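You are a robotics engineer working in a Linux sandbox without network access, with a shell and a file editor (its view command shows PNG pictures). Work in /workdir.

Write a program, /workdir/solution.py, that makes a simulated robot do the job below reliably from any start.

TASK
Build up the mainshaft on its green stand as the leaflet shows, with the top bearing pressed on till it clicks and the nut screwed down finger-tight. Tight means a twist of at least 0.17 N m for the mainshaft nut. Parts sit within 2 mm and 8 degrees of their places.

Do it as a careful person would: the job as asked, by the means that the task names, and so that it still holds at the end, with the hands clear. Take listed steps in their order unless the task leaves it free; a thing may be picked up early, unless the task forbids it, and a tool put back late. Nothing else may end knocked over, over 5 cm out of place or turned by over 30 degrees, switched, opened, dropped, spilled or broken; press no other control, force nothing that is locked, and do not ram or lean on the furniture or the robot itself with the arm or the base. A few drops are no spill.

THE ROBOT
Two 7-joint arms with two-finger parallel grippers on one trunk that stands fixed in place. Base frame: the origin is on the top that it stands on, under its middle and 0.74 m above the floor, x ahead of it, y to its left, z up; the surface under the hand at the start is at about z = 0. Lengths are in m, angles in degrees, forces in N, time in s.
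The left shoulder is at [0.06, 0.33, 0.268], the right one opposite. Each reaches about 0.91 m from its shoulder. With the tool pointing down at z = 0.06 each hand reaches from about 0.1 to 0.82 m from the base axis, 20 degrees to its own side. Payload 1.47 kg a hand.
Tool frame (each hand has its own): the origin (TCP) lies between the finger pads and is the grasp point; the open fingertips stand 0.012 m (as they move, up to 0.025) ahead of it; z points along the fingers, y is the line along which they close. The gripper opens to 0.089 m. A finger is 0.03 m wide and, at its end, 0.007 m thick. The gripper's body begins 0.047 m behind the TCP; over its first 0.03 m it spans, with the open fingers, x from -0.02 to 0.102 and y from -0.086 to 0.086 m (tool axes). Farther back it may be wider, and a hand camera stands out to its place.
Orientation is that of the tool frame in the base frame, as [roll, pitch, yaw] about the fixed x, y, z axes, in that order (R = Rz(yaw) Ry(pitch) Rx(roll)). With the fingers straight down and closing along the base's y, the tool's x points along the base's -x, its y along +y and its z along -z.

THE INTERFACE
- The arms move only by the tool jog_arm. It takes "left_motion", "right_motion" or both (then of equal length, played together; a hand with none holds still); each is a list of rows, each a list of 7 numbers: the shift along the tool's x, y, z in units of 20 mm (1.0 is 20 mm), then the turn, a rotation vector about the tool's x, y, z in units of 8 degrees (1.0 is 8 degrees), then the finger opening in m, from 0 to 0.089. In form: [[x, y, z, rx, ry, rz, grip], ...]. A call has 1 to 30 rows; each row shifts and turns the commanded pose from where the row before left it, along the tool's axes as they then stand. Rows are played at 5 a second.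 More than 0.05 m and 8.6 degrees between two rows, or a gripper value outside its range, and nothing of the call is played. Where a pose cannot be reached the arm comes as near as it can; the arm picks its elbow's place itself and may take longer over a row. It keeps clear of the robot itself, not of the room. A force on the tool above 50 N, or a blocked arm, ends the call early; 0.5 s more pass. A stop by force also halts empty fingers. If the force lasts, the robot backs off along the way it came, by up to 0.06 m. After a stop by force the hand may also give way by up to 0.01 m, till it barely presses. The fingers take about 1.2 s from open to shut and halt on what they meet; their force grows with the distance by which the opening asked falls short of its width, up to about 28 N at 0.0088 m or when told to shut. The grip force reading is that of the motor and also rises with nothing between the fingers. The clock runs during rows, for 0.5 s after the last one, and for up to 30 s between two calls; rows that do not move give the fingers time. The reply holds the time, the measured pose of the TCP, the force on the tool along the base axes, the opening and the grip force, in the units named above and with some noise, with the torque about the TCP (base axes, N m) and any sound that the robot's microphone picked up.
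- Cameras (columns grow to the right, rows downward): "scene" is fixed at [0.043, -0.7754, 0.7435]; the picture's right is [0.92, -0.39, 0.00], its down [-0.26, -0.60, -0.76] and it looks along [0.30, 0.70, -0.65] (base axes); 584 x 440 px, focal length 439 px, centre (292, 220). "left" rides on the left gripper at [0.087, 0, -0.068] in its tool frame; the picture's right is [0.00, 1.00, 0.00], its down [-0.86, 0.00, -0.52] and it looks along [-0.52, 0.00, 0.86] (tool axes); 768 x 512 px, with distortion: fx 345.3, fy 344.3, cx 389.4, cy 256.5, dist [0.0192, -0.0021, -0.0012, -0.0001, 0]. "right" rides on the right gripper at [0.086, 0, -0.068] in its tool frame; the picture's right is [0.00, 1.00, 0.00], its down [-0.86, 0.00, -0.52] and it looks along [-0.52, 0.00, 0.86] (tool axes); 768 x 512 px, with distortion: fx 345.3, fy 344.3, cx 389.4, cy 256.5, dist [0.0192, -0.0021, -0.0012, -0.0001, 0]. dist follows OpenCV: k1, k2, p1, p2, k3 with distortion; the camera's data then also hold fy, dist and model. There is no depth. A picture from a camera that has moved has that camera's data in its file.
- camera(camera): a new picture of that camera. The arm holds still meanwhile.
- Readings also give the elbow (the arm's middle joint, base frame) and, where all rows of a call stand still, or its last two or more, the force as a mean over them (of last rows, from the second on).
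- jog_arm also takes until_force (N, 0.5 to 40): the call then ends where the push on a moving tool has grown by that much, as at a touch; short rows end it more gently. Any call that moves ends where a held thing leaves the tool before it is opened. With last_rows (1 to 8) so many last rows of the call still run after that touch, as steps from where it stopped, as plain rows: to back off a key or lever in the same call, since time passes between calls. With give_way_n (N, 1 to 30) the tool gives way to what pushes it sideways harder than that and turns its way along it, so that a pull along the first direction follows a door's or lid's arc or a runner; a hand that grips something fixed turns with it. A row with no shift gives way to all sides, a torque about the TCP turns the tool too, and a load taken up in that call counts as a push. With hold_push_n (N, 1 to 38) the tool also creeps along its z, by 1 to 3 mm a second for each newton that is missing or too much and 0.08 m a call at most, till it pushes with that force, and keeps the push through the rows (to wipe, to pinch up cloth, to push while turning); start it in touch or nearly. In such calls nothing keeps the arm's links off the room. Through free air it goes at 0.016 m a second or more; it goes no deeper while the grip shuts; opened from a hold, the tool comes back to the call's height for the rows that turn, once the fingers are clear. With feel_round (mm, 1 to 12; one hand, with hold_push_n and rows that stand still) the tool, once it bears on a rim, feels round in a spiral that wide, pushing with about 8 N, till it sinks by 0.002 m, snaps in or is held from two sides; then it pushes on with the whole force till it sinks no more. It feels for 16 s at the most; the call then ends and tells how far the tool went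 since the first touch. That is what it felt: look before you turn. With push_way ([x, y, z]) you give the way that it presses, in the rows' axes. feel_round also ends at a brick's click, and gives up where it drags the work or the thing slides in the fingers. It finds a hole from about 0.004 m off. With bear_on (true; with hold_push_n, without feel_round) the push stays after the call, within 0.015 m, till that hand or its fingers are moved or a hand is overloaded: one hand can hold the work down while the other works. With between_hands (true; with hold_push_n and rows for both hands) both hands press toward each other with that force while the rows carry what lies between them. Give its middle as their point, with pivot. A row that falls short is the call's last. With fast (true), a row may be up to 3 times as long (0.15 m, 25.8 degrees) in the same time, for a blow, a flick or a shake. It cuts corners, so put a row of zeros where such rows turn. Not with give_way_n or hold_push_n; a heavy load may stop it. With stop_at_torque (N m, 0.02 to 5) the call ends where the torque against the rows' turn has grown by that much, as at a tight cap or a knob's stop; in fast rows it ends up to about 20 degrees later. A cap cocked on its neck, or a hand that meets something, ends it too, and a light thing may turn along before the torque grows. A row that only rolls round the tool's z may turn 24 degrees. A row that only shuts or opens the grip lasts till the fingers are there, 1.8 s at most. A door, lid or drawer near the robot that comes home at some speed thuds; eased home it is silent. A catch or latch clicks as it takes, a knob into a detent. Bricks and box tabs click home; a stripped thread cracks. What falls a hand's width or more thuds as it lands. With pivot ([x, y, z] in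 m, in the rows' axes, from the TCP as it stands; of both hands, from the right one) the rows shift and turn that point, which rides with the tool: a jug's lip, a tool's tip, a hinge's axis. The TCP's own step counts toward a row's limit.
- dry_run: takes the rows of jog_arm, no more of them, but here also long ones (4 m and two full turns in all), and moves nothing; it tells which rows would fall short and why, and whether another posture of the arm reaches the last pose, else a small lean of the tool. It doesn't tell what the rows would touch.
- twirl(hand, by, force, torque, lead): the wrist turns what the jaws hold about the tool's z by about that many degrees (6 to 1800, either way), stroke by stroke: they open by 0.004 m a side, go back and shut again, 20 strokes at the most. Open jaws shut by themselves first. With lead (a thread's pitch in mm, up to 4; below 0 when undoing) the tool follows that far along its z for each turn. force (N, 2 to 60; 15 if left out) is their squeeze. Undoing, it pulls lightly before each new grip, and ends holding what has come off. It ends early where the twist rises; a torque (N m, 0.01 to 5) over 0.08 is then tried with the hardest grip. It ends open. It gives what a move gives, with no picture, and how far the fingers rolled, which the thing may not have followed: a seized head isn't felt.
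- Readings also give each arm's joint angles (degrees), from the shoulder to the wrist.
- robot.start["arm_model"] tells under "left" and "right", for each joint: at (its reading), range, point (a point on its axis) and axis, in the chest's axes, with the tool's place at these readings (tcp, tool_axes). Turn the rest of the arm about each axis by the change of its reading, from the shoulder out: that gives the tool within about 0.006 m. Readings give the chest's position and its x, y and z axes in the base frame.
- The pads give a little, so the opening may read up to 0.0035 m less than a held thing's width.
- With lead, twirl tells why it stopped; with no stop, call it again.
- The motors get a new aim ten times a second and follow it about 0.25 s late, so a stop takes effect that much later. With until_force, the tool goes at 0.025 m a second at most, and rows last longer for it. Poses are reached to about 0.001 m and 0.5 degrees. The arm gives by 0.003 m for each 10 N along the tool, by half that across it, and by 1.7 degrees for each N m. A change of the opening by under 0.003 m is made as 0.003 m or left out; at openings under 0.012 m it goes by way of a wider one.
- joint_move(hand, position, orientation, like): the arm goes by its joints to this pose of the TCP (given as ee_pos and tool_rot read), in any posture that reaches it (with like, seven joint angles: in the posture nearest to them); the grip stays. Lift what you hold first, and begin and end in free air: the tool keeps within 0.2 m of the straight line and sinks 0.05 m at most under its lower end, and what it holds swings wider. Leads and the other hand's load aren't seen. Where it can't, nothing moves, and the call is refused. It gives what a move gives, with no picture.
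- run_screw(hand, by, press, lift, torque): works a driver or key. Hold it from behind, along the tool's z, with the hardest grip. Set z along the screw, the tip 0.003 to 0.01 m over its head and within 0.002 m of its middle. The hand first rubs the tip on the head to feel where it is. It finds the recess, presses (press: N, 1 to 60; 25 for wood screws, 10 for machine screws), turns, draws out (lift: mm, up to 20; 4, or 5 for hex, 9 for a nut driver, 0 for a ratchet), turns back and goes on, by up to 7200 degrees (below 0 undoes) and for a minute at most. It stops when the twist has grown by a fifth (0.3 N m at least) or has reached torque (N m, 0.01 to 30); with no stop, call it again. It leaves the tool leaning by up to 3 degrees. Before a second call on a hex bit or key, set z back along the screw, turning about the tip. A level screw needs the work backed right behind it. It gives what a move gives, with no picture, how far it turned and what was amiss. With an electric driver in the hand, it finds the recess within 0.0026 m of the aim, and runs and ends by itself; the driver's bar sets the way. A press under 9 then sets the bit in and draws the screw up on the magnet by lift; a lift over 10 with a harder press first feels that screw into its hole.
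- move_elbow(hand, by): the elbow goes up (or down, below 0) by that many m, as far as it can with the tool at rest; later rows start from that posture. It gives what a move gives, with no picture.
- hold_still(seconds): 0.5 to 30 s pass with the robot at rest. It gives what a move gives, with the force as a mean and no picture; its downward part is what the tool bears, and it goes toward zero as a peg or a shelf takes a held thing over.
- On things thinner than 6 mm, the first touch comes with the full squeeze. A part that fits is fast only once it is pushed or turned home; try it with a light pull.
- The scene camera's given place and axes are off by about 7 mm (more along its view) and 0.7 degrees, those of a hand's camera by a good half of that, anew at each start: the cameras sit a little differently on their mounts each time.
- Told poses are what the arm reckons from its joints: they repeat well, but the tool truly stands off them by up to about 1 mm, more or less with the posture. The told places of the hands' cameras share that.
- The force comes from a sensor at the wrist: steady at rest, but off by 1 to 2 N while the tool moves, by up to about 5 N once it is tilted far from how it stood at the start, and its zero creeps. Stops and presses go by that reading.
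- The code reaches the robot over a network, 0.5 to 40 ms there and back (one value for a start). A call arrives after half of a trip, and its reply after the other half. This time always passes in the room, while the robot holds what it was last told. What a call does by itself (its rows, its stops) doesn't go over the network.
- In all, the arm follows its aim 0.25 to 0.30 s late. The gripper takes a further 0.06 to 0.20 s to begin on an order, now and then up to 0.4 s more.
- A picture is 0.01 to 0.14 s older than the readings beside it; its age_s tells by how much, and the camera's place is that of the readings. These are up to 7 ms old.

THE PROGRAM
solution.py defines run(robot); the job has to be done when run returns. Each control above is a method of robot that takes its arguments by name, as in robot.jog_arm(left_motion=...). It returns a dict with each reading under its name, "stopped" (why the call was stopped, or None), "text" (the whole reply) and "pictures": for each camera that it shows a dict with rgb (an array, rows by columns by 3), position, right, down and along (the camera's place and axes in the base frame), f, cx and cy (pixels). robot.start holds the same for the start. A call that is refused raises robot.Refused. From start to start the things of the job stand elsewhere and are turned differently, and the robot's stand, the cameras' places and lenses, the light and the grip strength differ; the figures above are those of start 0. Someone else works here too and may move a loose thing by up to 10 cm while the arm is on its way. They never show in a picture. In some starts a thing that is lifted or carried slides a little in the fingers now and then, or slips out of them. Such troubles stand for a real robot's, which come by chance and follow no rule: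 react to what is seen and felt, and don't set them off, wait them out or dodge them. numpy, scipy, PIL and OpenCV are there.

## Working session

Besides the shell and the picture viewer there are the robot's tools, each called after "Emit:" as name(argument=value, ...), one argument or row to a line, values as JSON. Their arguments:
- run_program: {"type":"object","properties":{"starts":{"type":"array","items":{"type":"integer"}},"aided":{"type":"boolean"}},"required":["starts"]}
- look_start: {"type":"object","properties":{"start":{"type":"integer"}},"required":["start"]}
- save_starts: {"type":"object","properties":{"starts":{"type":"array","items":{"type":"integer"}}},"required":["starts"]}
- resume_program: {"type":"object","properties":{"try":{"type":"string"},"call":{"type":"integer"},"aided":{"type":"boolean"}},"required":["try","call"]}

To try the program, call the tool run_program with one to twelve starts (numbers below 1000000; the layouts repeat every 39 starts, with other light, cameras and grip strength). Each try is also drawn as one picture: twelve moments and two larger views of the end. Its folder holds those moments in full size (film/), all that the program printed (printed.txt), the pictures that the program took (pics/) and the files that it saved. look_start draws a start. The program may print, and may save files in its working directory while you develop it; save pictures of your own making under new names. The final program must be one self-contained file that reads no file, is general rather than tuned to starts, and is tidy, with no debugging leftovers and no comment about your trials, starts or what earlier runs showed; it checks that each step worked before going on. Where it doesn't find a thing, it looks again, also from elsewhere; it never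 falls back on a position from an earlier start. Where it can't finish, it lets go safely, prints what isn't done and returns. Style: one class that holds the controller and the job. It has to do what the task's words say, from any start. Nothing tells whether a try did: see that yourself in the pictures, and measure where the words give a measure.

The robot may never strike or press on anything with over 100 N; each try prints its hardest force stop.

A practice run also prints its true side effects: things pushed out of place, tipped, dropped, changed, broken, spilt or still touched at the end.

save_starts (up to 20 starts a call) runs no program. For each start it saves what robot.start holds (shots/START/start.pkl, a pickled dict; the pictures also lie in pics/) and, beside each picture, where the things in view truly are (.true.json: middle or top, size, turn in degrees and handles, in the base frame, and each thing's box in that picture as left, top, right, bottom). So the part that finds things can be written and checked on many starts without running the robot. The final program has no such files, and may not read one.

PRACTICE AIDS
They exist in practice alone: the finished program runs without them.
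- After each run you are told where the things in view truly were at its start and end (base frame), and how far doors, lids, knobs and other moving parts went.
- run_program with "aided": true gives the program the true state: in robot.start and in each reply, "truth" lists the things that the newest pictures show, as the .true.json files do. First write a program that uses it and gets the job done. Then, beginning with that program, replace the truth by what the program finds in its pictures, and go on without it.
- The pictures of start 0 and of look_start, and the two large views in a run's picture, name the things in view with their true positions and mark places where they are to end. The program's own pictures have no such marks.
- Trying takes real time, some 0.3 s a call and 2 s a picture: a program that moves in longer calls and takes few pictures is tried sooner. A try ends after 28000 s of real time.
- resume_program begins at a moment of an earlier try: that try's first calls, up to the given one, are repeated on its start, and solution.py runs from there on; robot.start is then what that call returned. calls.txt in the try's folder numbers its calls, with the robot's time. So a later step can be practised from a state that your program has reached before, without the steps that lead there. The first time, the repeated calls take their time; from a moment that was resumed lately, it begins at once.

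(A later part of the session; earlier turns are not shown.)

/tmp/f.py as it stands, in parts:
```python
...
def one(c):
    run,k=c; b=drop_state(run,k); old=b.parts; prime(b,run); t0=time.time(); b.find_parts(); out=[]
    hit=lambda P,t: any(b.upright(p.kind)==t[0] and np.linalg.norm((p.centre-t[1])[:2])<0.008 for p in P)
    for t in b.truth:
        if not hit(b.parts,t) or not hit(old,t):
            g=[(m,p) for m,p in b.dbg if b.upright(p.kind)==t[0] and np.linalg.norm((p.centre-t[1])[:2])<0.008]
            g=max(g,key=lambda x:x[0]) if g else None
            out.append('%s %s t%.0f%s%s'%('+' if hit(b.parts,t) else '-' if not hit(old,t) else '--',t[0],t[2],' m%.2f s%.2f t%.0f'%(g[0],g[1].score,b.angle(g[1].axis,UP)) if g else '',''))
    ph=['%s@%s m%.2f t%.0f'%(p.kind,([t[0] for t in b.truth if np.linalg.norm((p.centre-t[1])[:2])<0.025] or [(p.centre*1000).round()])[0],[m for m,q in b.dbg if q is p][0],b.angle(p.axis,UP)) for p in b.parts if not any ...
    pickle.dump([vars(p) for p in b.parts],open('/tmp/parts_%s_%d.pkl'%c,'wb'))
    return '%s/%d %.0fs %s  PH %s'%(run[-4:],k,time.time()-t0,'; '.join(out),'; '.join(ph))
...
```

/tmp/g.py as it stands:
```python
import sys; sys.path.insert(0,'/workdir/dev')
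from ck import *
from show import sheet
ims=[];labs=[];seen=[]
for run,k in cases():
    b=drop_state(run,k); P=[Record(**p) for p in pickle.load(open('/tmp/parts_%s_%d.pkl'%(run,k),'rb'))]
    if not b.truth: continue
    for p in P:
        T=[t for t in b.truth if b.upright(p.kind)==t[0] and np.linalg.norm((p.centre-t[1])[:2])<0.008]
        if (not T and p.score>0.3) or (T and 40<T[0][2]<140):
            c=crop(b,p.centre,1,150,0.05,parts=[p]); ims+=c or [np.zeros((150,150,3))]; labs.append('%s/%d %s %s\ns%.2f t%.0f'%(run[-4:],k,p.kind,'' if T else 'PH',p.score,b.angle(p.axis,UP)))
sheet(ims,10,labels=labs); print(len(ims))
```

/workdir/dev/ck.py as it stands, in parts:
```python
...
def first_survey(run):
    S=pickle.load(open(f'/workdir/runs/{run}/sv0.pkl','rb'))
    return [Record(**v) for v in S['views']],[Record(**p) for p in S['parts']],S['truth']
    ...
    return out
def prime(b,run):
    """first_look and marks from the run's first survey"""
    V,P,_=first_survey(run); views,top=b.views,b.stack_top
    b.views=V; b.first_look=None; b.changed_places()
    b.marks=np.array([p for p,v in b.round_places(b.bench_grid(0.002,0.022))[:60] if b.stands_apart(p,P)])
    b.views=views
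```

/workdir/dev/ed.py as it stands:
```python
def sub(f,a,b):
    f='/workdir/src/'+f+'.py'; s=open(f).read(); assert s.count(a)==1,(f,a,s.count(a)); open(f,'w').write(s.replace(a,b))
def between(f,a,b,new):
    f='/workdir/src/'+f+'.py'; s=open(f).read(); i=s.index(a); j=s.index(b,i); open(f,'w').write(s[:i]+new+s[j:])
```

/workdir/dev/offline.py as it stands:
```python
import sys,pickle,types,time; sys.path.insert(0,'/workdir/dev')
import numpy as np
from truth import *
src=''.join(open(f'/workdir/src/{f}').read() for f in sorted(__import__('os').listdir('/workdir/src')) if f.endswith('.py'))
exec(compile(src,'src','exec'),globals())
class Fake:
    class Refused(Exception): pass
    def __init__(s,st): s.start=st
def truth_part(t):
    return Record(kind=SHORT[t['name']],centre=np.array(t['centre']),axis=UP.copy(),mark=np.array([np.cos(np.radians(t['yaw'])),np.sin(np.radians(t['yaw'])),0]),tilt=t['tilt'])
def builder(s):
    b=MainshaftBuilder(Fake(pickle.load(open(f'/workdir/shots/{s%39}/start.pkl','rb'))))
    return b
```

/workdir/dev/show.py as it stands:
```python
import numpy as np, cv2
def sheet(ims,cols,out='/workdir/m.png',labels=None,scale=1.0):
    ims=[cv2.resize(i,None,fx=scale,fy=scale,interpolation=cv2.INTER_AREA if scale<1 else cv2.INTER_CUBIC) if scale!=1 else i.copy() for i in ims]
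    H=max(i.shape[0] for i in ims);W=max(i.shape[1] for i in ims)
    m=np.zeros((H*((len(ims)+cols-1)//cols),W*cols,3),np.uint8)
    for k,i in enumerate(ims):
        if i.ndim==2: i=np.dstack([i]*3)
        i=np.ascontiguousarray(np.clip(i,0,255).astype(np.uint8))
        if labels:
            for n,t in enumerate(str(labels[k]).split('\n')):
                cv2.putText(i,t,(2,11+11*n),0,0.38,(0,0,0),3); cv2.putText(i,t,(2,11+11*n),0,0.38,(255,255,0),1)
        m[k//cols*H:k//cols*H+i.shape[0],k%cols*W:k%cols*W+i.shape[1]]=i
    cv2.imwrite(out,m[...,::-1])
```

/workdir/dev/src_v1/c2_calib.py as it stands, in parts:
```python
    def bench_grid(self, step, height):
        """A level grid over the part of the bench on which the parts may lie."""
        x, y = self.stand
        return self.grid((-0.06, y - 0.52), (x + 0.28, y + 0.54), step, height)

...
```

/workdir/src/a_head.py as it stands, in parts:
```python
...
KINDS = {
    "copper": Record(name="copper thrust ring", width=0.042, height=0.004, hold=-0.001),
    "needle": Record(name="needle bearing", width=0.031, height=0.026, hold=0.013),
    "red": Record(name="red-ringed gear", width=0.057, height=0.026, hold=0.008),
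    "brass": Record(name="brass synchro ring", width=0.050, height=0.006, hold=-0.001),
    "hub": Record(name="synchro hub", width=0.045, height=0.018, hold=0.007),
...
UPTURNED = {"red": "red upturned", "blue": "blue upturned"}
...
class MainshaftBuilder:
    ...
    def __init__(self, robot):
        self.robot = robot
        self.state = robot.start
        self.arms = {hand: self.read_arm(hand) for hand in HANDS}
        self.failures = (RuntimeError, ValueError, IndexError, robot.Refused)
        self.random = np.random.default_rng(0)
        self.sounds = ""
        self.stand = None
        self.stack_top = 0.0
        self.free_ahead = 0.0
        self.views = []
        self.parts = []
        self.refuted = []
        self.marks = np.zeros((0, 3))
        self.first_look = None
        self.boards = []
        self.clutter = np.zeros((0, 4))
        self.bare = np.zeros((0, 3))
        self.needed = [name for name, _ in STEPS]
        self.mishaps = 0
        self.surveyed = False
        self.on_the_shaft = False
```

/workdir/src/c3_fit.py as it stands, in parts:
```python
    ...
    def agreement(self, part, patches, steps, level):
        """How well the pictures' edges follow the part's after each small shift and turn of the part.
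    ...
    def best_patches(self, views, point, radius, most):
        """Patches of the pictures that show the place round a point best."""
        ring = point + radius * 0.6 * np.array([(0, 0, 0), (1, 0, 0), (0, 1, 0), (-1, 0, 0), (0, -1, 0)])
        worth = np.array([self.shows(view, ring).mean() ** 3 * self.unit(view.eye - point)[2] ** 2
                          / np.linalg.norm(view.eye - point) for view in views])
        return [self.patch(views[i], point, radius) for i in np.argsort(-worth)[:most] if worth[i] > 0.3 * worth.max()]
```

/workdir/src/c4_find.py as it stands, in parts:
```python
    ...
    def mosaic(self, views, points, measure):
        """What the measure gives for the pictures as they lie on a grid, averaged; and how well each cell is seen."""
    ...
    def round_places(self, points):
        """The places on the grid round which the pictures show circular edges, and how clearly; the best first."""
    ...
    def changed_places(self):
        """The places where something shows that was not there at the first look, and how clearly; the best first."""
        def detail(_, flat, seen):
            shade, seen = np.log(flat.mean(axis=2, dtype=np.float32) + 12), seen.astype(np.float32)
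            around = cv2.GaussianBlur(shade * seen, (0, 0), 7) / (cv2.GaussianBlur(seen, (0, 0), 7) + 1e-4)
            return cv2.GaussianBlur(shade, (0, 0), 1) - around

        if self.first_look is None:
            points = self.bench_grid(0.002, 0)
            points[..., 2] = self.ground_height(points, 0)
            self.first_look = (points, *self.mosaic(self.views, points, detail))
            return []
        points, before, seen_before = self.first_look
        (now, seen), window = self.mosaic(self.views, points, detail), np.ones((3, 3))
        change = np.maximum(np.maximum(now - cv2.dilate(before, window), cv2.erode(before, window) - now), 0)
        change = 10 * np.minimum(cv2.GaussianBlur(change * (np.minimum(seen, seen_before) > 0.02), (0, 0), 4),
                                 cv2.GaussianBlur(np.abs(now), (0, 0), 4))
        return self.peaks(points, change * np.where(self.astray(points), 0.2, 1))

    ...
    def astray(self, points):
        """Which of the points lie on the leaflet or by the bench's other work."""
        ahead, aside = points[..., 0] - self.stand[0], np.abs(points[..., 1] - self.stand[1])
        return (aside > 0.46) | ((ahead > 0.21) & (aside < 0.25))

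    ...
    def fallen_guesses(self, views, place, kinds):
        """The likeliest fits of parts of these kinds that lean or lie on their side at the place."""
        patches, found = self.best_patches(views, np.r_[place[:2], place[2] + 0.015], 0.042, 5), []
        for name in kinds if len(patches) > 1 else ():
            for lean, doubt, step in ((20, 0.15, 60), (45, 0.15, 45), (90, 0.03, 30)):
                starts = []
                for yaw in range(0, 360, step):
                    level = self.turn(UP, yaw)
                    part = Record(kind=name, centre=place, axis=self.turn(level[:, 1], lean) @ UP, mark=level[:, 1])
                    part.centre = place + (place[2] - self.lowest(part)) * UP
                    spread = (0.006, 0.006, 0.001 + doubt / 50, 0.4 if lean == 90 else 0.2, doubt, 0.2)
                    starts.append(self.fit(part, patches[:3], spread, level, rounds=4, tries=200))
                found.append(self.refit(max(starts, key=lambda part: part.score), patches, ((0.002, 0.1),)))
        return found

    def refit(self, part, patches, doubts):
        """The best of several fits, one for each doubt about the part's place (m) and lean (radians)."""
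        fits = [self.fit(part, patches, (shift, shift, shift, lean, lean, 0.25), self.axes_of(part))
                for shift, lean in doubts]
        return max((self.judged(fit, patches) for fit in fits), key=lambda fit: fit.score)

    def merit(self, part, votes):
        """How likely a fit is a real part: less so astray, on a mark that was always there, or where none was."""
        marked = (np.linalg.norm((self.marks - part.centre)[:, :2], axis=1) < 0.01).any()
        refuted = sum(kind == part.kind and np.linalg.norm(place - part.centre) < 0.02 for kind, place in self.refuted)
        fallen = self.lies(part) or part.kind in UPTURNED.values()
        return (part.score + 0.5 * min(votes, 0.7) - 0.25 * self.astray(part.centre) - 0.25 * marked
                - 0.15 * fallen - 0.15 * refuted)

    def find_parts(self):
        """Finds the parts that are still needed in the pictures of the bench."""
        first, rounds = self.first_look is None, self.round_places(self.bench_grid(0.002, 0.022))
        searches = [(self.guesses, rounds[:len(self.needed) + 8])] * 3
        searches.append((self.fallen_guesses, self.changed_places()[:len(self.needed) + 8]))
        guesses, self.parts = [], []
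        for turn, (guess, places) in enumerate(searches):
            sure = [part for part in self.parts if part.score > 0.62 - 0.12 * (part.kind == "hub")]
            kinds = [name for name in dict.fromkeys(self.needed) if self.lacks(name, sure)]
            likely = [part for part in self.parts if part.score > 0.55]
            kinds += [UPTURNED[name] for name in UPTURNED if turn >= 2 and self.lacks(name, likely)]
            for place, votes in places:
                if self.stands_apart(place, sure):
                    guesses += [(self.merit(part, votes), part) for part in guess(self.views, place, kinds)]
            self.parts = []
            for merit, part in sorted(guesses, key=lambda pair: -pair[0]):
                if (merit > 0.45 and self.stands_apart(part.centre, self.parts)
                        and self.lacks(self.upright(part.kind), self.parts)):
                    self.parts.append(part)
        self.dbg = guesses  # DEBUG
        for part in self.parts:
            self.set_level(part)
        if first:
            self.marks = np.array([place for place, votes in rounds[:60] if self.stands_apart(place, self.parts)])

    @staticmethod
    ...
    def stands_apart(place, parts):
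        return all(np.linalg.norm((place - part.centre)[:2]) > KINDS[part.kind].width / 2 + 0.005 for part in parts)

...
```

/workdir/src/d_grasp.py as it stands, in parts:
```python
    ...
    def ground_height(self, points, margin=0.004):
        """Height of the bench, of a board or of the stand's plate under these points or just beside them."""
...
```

View /workdir/m.png

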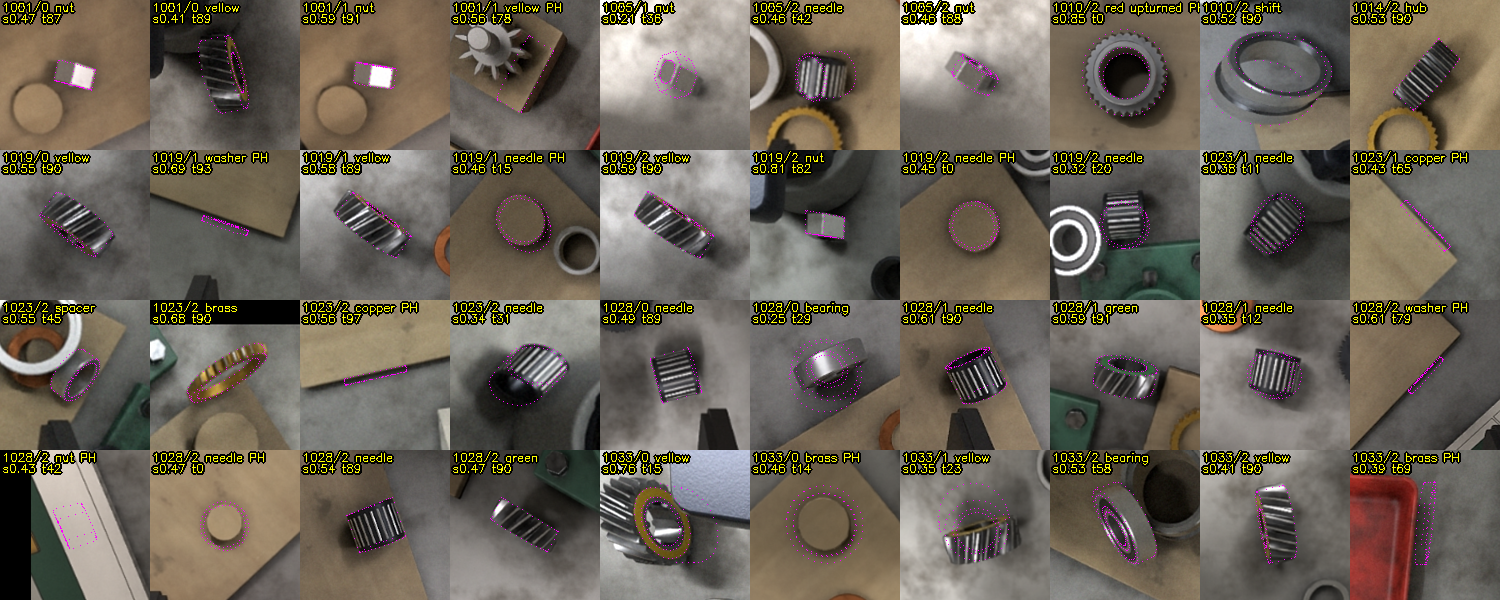

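```bash
cd /workdir; python - <<'E'
import sys; sys.path.insert(0,'dev')
from ed import *
sub('a_head','''        self.marks = np.zeros((0, 3))
''','')
between('c4_find','''        if self.first_look is None:
            points = self.bench''','        change = np.maximum(np.max','''        if self.first_look is None:
            return []
        points, window = self.bench_grid(0.002, 0), np.ones((3, 3))
        points[..., 2] = self.ground_height(points, 0)
        before, seen_before = self.mosaic(self.first_look.views, points, detail)
        now, seen = self.mosaic(self.views, points, detail)
''')
between('c4_find','    def merit','        guesses, self.parts = [], []','''    def fixture(self, part):
        """How well a fit is explained by what was there at the first look: a pedestal, or the same edges."""
        if self.first_look is None:
            return 0.0
        for old in self.first_look.parts:
            if np.linalg.norm((old.centre - part.centre)[:2]) < 0.008:
                return 0.25 * (old.kind != part.kind and KINDS[old.kind].height < 0.008)
        patches = self.best_patches(self.first_look.views, part.centre, 0.042, 4)
        return np.clip(self.agreement(part, patches, np.zeros((1, 6)), 1)[0][0], 0, 0.35)

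    def merit(self, part, votes):
        """How likely a fit is a real part: less so astray, on a fixture, in an odd pose, or where none was."""
        refuted = sum(kind == part.kind and np.linalg.norm(place - part.centre) < 0.02 for kind, place in self.refuted)
        odd = part.kind in UPTURNED.values() or 0.2 < abs(part.axis[2]) < 0.87
        return (part.score + 0.5 * min(votes, 0.7) - 0.25 * self.astray(part.centre) - self.fixture(part)
                - 0.15 * odd - 0.15 * refuted)

    def find_parts(self):
        """Finds the parts that are still needed in the pictures of the bench."""
        most = len(self.needed) + 8
        searches = [(self.guesses, self.round_places(self.bench_grid(0.002, 0.022))[:most])] * 3
        searches.append((self.fallen_guesses, self.changed_places()[:most]))
''')
sub('c4_find','''        if first:
            self.marks = np.array([place for place, votes in rounds[:60] if self.stands_apart(place, self.parts)])
''','''        if self.first_look is None:
            self.first_look = Record(views=self.views, parts=[Record(**vars(part)) for part in self.parts])
''')
sub('c4_find','''spread = (0.006, 0.006, 0.001 + doubt / 50''','''spread = (0.007, 0.007, 0.001 + doubt / 50''')
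sub('c4_find','''level, rounds=4, tries=200))
                found.append(self.refit(max(starts, key=lambda part: part.score), patches, ((0.002, 0.1),)))''','''level, rounds=4, tries=300))
                starts.sort(key=lambda part: -part.score)
                found += [self.refit(part, patches, ((0.003, 0.1),)) for part in starts[:len(starts) // 4]]''')
sub('c4_find','''                    guesses += [(self.merit(part, votes), part) for part in guess(self.views, place, kinds)]''','''                    guesses += [(self.merit(part, votes), part) for part in guess(self.views, place, kinds)
                                if part.score > 0.2]''')
E
python - <<'E'
s=open('/workdir/dev/ck.py').read(); i=s.index('def prime')
open('/workdir/dev/ck.py','w').write(s[:i]+'''def prime(b,run):
    V,P,_=first_survey(run); b.first_look=Record(views=V,parts=P)
''')
E
sed -i 's/^    run,k=c; b=drop_state(run,k); old/    run,k=c; b=drop_state(run,k)\n    if not b.truth: return ""\n    old/' /tmp/f.py
OMP_NUM_THREADS=1 python /tmp/f.py; python /tmp/g.py
```

```text
1001/0 26s + yellow t90 m0.74 s0.39 t90  PH 
1001/1 33s + yellow t90 m0.75 s0.41 t89  PH 

1005/0 16s - nut t90  PH nut@[ 557. -200.   10.] m0.55 t21
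1005/1 18s + nut t90 m0.75 s0.41 t91  PH 
1005/2 24s + nut t90 m0.82 s0.48 t89  PH 
1010/0 12s   PH 
1010/1 24s -- shift t90  PH shift@[278. 409.  31.] m0.54 t94
1010/2 30s - blue t180 m0.99 s0.80 t2  PH red upturned@blue m1.03 t0; blue@[263. 433.  27.] m0.66 t84
1014/0 47s + red t8 m1.08 s0.73 t10; + needle t160 m0.87 s0.61 t21  PH 
1014/1 28s   PH 
1014/2 19s - needle t160  PH 
1019/0 20s + yellow t90 m0.93 s0.58 t90  PH 
1019/1 34s + needle t90 m0.79 s0.48 t91; + yellow t90 m0.92 s0.59 t91; - washer t180 m0.77 s0.46 t10; - nut t90  PH washer@[403. 252.  33.] m1.10 t94; nut@[519. 324.  13.] m0.62 t80
1019/2 60s -- copper t0 m0.81 s0.71 t1; - needle t90 m0.76 s0.42 t92; + brass t0 m0.96 s0.61 t0; - washer t180 m0.90 s0.59 t3; + nut t90 m1.11 s0.85 t98  PH washer@needle m0.79 t88; copper@[406. 243.  25.] m0.69 t101; needle@[ 189. -166.   26.] m0.52 t0
1023/0 23s - copper t1; - shift t165  PH shift@[ 499. -612.   31.] m0.57 t95; copper@[530.  63.  21.] m0.56 t86
1023/1 29s - copper t3  PH copper@[ 395. -642.   20.] m0.61 t65
1023/2 52s - copper t3 m0.49 s0.34 t3; + brass t90 m0.96 s0.68 t90; + needle t90 m0.80 s0.45 t93; + spacer t136 m0.65 s0.55 t45  PH copper@[ 400. -634.   21.] m0.88 t83
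1028/0 33s + nut t90 m0.74 s0.47 t90  PH 
1028/1 34s + green t90 m0.94 s0.60 t89; - nut t90  PH nut@[ 446. -217.   21.] m0.65 t85
1028/2 40s + needle t90 m0.81 s0.48 t90; + green t90 m0.81 s0.47 t90; - nut t90 m0.48 s0.30 t57  PH washer@[288. 523.  16.] m0.73 t94; nut@[333. 475.  13.] m0.68 t79
1033/0 17s - brass t0  PH brass@[512. 328.  25.] m0.84 t94
1033/1 29s + yellow t90 m0.82 s0.47 t90; - bearing t57  PH bearing@[  68. -229.   24.] m0.58 t95
1033/2 44s - brass t90; + yellow t90 m0.76 s0.41 t90; + bearing t57 m0.88 s0.70 t58  PH brass@[220. 357.  25.] m0.56 t85
45
```

View /workdir/m.png

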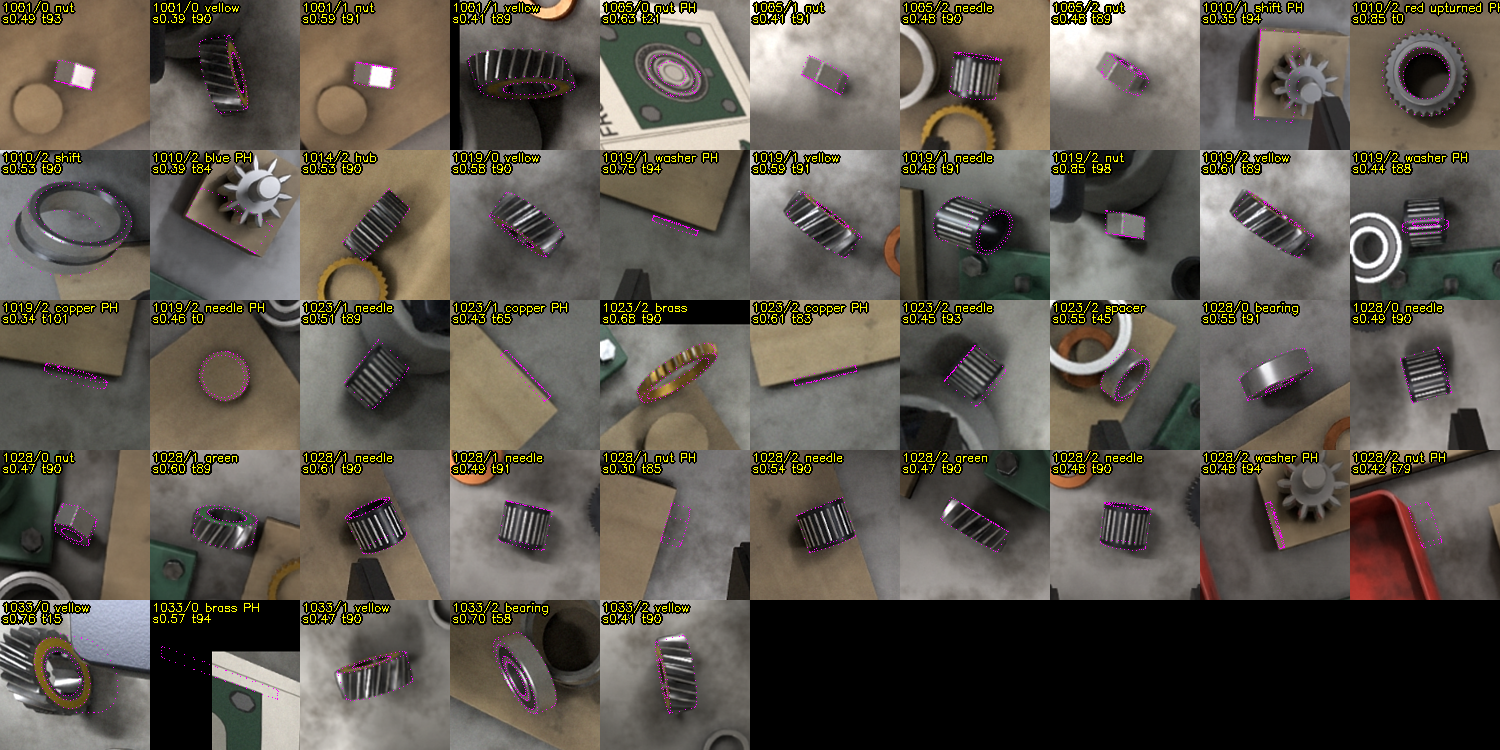

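```bash
cd /workdir; md5sum solution.py dev/final_v1.py; wc -l src/*; cat src/a_head.py
```

```text
f18b322c01c30c83d6b650b5b223b875  solution.py
f18b322c01c30c83d6b650b5b223b875  dev/final_v1.py
   139 src/a_head.py
   344 src/b_motion.py
   163 src/c1_views.py
    78 src/c2_calib.py
   113 src/c3_fit.py
   334 src/c4_find.py
   117 src/d_grasp.py
   477 src/e_job.py
  1765 total
"""Builds up the gearbox mainshaft on its stand with a two-armed robot."""
import heapq
from contextlib import suppress
from types import SimpleNamespace as Record

import cv2
import numpy as np
from scipy import ndimage
from scipy.optimize import least_squares
from scipy.spatial.transform import Rotation

HANDS = ("left", "right")
AHEAD, LEFT, UP = np.eye(3)
WIDE = 0.089

# The leaflet's steps, each with the height at which the part's underside comes to rest.
STEPS = (("copper", 0.054), ("needle", 0.058), ("red", 0.058), ("brass", 0.078), ("hub", 0.084),
         ("shift", 0.081), ("brass", 0.102), ("needle", 0.102), ("blue", 0.102), ("yellow", 0.128),
         ("spacer", 0.145), ("green", 0.157), ("bearing", 0.173), ("washer", 0.187), ("nut", 0.190))

# Width, height, and how far above its underside the fingertips take hold of a part.
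KINDS = {
    "copper": Record(name="copper thrust ring", width=0.042, height=0.004, hold=-0.001),
    "needle": Record(name="needle bearing", width=0.031, height=0.026, hold=0.013),
    "red": Record(name="red-ringed gear", width=0.057, height=0.026, hold=0.008),
    "brass": Record(name="brass synchro ring", width=0.050, height=0.006, hold=-0.001),
    "hub": Record(name="synchro hub", width=0.045, height=0.018, hold=0.007),
    "shift": Record(name="shift sleeve", width=0.060, height=0.024, hold=0.013),
    "blue": Record(name="blue-ringed gear", width=0.052, height=0.025, hold=0.014),
    "yellow": Record(name="yellow-ringed gear", width=0.047, height=0.017, hold=0.006),
    "spacer": Record(name="distance sleeve", width=0.034, height=0.012, hold=0.003),
    "green": Record(name="green-ringed gear", width=0.040, height=0.015, hold=0.004),
    "bearing": Record(name="mainshaft bearing", width=0.047, height=0.014, hold=0.003),
    "washer": Record(name="lock washer", width=0.031, height=0.003, hold=-0.001),
    "nut": Record(name="mainshaft nut", width=0.024, height=0.013, hold=0.003),
    "red upturned": Record(name="upturned red-ringed gear", width=0.057, height=0.026, hold=0.014),
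    "blue upturned": Record(name="upturned blue-ringed gear", width=0.052, height=0.025, hold=0.007),
}
# Each kind's shape in mm: the rings that make it up (bore radius, outer radius, bottom, top), and the
# circles that show as edges (radius, height, weight).
SHAPES = {
    "copper": (((13, 21, 0, 4),), ((20.4, 4, 1), (13.1, 4, 1), (20.6, 0.2, 0.8), (13.1, 0.2, 0.8))),
    "needle": (((13.2, 15.5, 0, 26),), ((15.3, 26, 1), (13.2, 26, 0.7), (15.3, 0, 1))),
    "red": (((15.9, 28.5, 0, 18), (15.9, 20, 18, 26)), ((15.9, 26, 1), (20, 26, 0.8), (23.4, 20, 0.8), (28.5, 0, 0.2))),
    "brass": (((20.3, 24.7, 0, 6),), ((20.3, 6, 1), (20.3, 0, 1), (24.7, 6, 0.5), (24.7, 0, 0.4))),
    "hub": (((13, 22.5, 0, 18),), ((22.5, 18, 1), (13.2, 18, 0.8), (22.5, 0, 0.8))),
    "shift": (((26.2, 29.9, 0, 24), (23, 27, 3, 21)),
              ((26.2, 24, 1), (23, 21, 1), (23, 3, 1), (29.7, 23, 0.7), (29.9, 16, 0.8), (29.9, 8, 0.8),
               (29.9, 0.5, 0.8))),
    "blue": (((15.8, 26, 6, 25),), ((22.6, 25, 1), (17.8, 25, 1), (15.8, 25, 0.7), (26, 6, 0.2))),
    "yellow": (((12.9, 23.3, 0, 17),), ((20.5, 17, 1), (15.4, 17, 1), (12.9, 17, 0.5), (23.3, 0, 0.2))),
    "spacer": (((13.2, 16.9, 0, 12),), ((13.4, 12, 1), (16.4, 12, 1), (16.8, 0.2, 0.6), (13.3, 0.2, 0.6))),
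    "green": (((13, 20, 0, 15),), ((17.5, 15, 1), (13.9, 15, 1), (20, 0, 0.2))),
    "bearing": (((10.2, 23.4, 0, 14),),
                ((20, 14, 1), (13.6, 14, 1), (10.4, 14, 0.8), (22.8, 14, 0.7), (23.3, 0.3, 0.4))),
    "washer": (((8.7, 15.4, 0, 3),), ((15.3, 2.5, 1), (8.8, 2.5, 1), (15.3, 0.5, 1), (8.8, 0.5, 1))),
    "nut": (((7.4, 11.9, 0, 13),), ((7.4, 13, 1), (11.9, 13, 1.5), (11.9, 0, 0.6))),
    "red upturned": (((15.9, 28.5, 8, 26),), ((15.8, 26, 1.5), (16.2, 0, 0.8), (26.5, 26, 0.3))),
    "blue upturned": (((15.8, 26, 0, 17), (15.8, 19.5, 17, 25)),
                      ((16, 25, 1), (19.4, 25, 1), (20.2, 19, 0.6), (25.1, 19, 0.4))),
    "tip": (((0, 8, 0, 20),), ((7.7, 20, 3),)),
}
# A circle on each kind's top (radius and height in mm), and its colour there beside the grey bench's:
# the logarithms of red and of blue over green, and the least and the most of the brightness.
FACES = {
    "copper": (17, 4, 0.48, -0.48, -1.3, 1), "needle": (14.2, 26, -0.02, 0.05, -3, -0.5),
    "red": (22, 20, 0.73, -0.05, -1.3, 1), "brass": (22, 6, 0.23, -0.73, -1.3, 1),
    "hub": (17.5, 18, -0.04, 0.08, -3, -0.3), "shift": (27.3, 24, 0, 0, -0.8, 1),
    "blue": (20.2, 25, -0.44, 0.52, -1.3, 1), "yellow": (17.5, 17, 0.16, -1.1, -1.3, 1),
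    "spacer": (14.7, 12, 0, 0, -0.7, 1), "green": (15.5, 15, -0.7, -0.5, -1.3, 1),
    "bearing": (16.5, 14, 0, 0.02, -3, -0.3), "washer": (12, 3, -0.03, 0.07, -3, -0.5),
    "nut": (10, 13, 0, 0, -0.7, 1),
    "red upturned": (22, 26, -0.02, 0.03, -1, 1), "blue upturned": (19, 25, 0, 0, -1, 1),
}
# The gears whose two sides differ, as they look upside down.
UPTURNED = {"red": "red upturned", "blue": "blue upturned"}
BLACK = ("needle", "hub", "washer")
SPLINED = ("hub", "yellow", "green")
# Where a part's underside stops until it is pressed or screwed home.
CATCHES = {"bearing": 0.175, "nut": 0.1997}
NUT_PITCH = 1.5
NUT_TORQUE = 0.25
SHAFT_TOP = 0.208
SPLINE_TOP = 0.173
BOARD = 0.009
PEDESTAL = 0.008
WOOD = (0.13, -0.2)
NOTHING = (np.zeros((0, 3)), np.zeros(0))
EMPTY = Record(centre=np.array([0.0, 0.0, 0.02]), axis=-UP)
PALM = 0.047
LENS = np.array([0.087, 0.0, -0.068])
GAZE = np.array([[0.0, 1.0, 0.0], [-0.857, 0.0, -0.515], [-0.515, 0.0, 0.857]])
MOUNT_DOUBT = (0.004, 0.004, 0.008, 0.007, 0.007, 0.007)

# Balls that fill an arm: joint, axis and distance along it, axis and distance aside, radius.
NEAR_BALLS = ((1, 2, 0.0, 1, 0.0, 0.05), (1, 2, 0.0, 1, 0.045, 0.05), (1, 2, 0.0, 1, 0.085, 0.05),
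              (1, 2, 0.07, 1, 0.08, 0.048), (1, 2, 0.115, 1, 0.04, 0.048), (1, 2, 0.15, 1, 0.0, 0.047),
              (1, 2, 0.2, 1, 0.0, 0.046), (1, 2, 0.25, 1, 0.0, 0.046))
ELBOW_BALLS = ((3, 4, 0.0, 3, 0.0, 0.048), (3, 4, 0.0, 3, -0.045, 0.046), (3, 4, 0.0, 3, -0.085, 0.046),
               (4, 4, -0.3, 3, -0.07, 0.044), (4, 4, -0.26, 3, -0.03, 0.043), (4, 4, -0.22, 3, 0.0, 0.042))
FAR_BALLS = ((4, 4, -0.17, 5, 0.0, 0.04), (4, 4, -0.12, 5, -0.035, 0.032), (4, 4, -0.08, 5, -0.06, 0.03),
             (4, 4, -0.04, 5, -0.06, 0.032), (4, 4, 0.0, 5, -0.055, 0.04), (4, 4, 0.0, 5, 0.0, 0.043))
# Balls that fill the wrist, the gripper's body and its camera: place in the tool frame, radius.
BODY_BALLS = ((0, 0, -0.27, 0.041), (0, 0, -0.235, 0.041), (0, 0, -0.2, 0.041), (0, 0, -0.165, 0.041),
              (0, 0, -0.13, 0.039), (0, 0.02, -0.1, 0.032), (0, -0.02, -0.1, 0.032),
              (0, 0, -0.07, 0.023), (0, 0.03, -0.07, 0.023), (0, -0.03, -0.07, 0.023),
              (0.085, 0, -0.068, 0.021), (0.058, 0, -0.098, 0.014))
# Balls that fill a finger: x, y from its pad outward, z from its tip, radius.
FINGER_BALLS = ((0, 0.024, -0.06, 0.02), (0, 0.012, -0.04, 0.017),
                (-0.009, 0.005, -0.02, 0.006), (0.009, 0.005, -0.02, 0.006),
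                (-0.0115, 0.0035, -0.0035, 0.0035), (0, 0.0035, -0.0035, 0.0035),
                (0.0115, 0.0035, -0.0035, 0.0035))


class MainshaftBuilder:
    """The controller of both arms and the job that it does."""

    def __init__(self, robot):
        self.robot = robot
        self.state = robot.start
        self.arms = {hand: self.read_arm(hand) for hand in HANDS}
        self.failures = (RuntimeError, ValueError, IndexError, robot.Refused)
        self.random = np.random.default_rng(0)
        self.sounds = ""
        self.stand = None
        self.stack_top = 0.0
        self.free_ahead = 0.0
        self.views = []
        self.parts = []
        self.refuted = []
        self.first_look = None
        self.boards = []
        self.clutter = np.zeros((0, 4))
        self.bare = np.zeros((0, 3))
        self.needed = [name for name, _ in STEPS]
        self.mishaps = 0
        self.surveyed = False
        self.on_the_shaft = False
```

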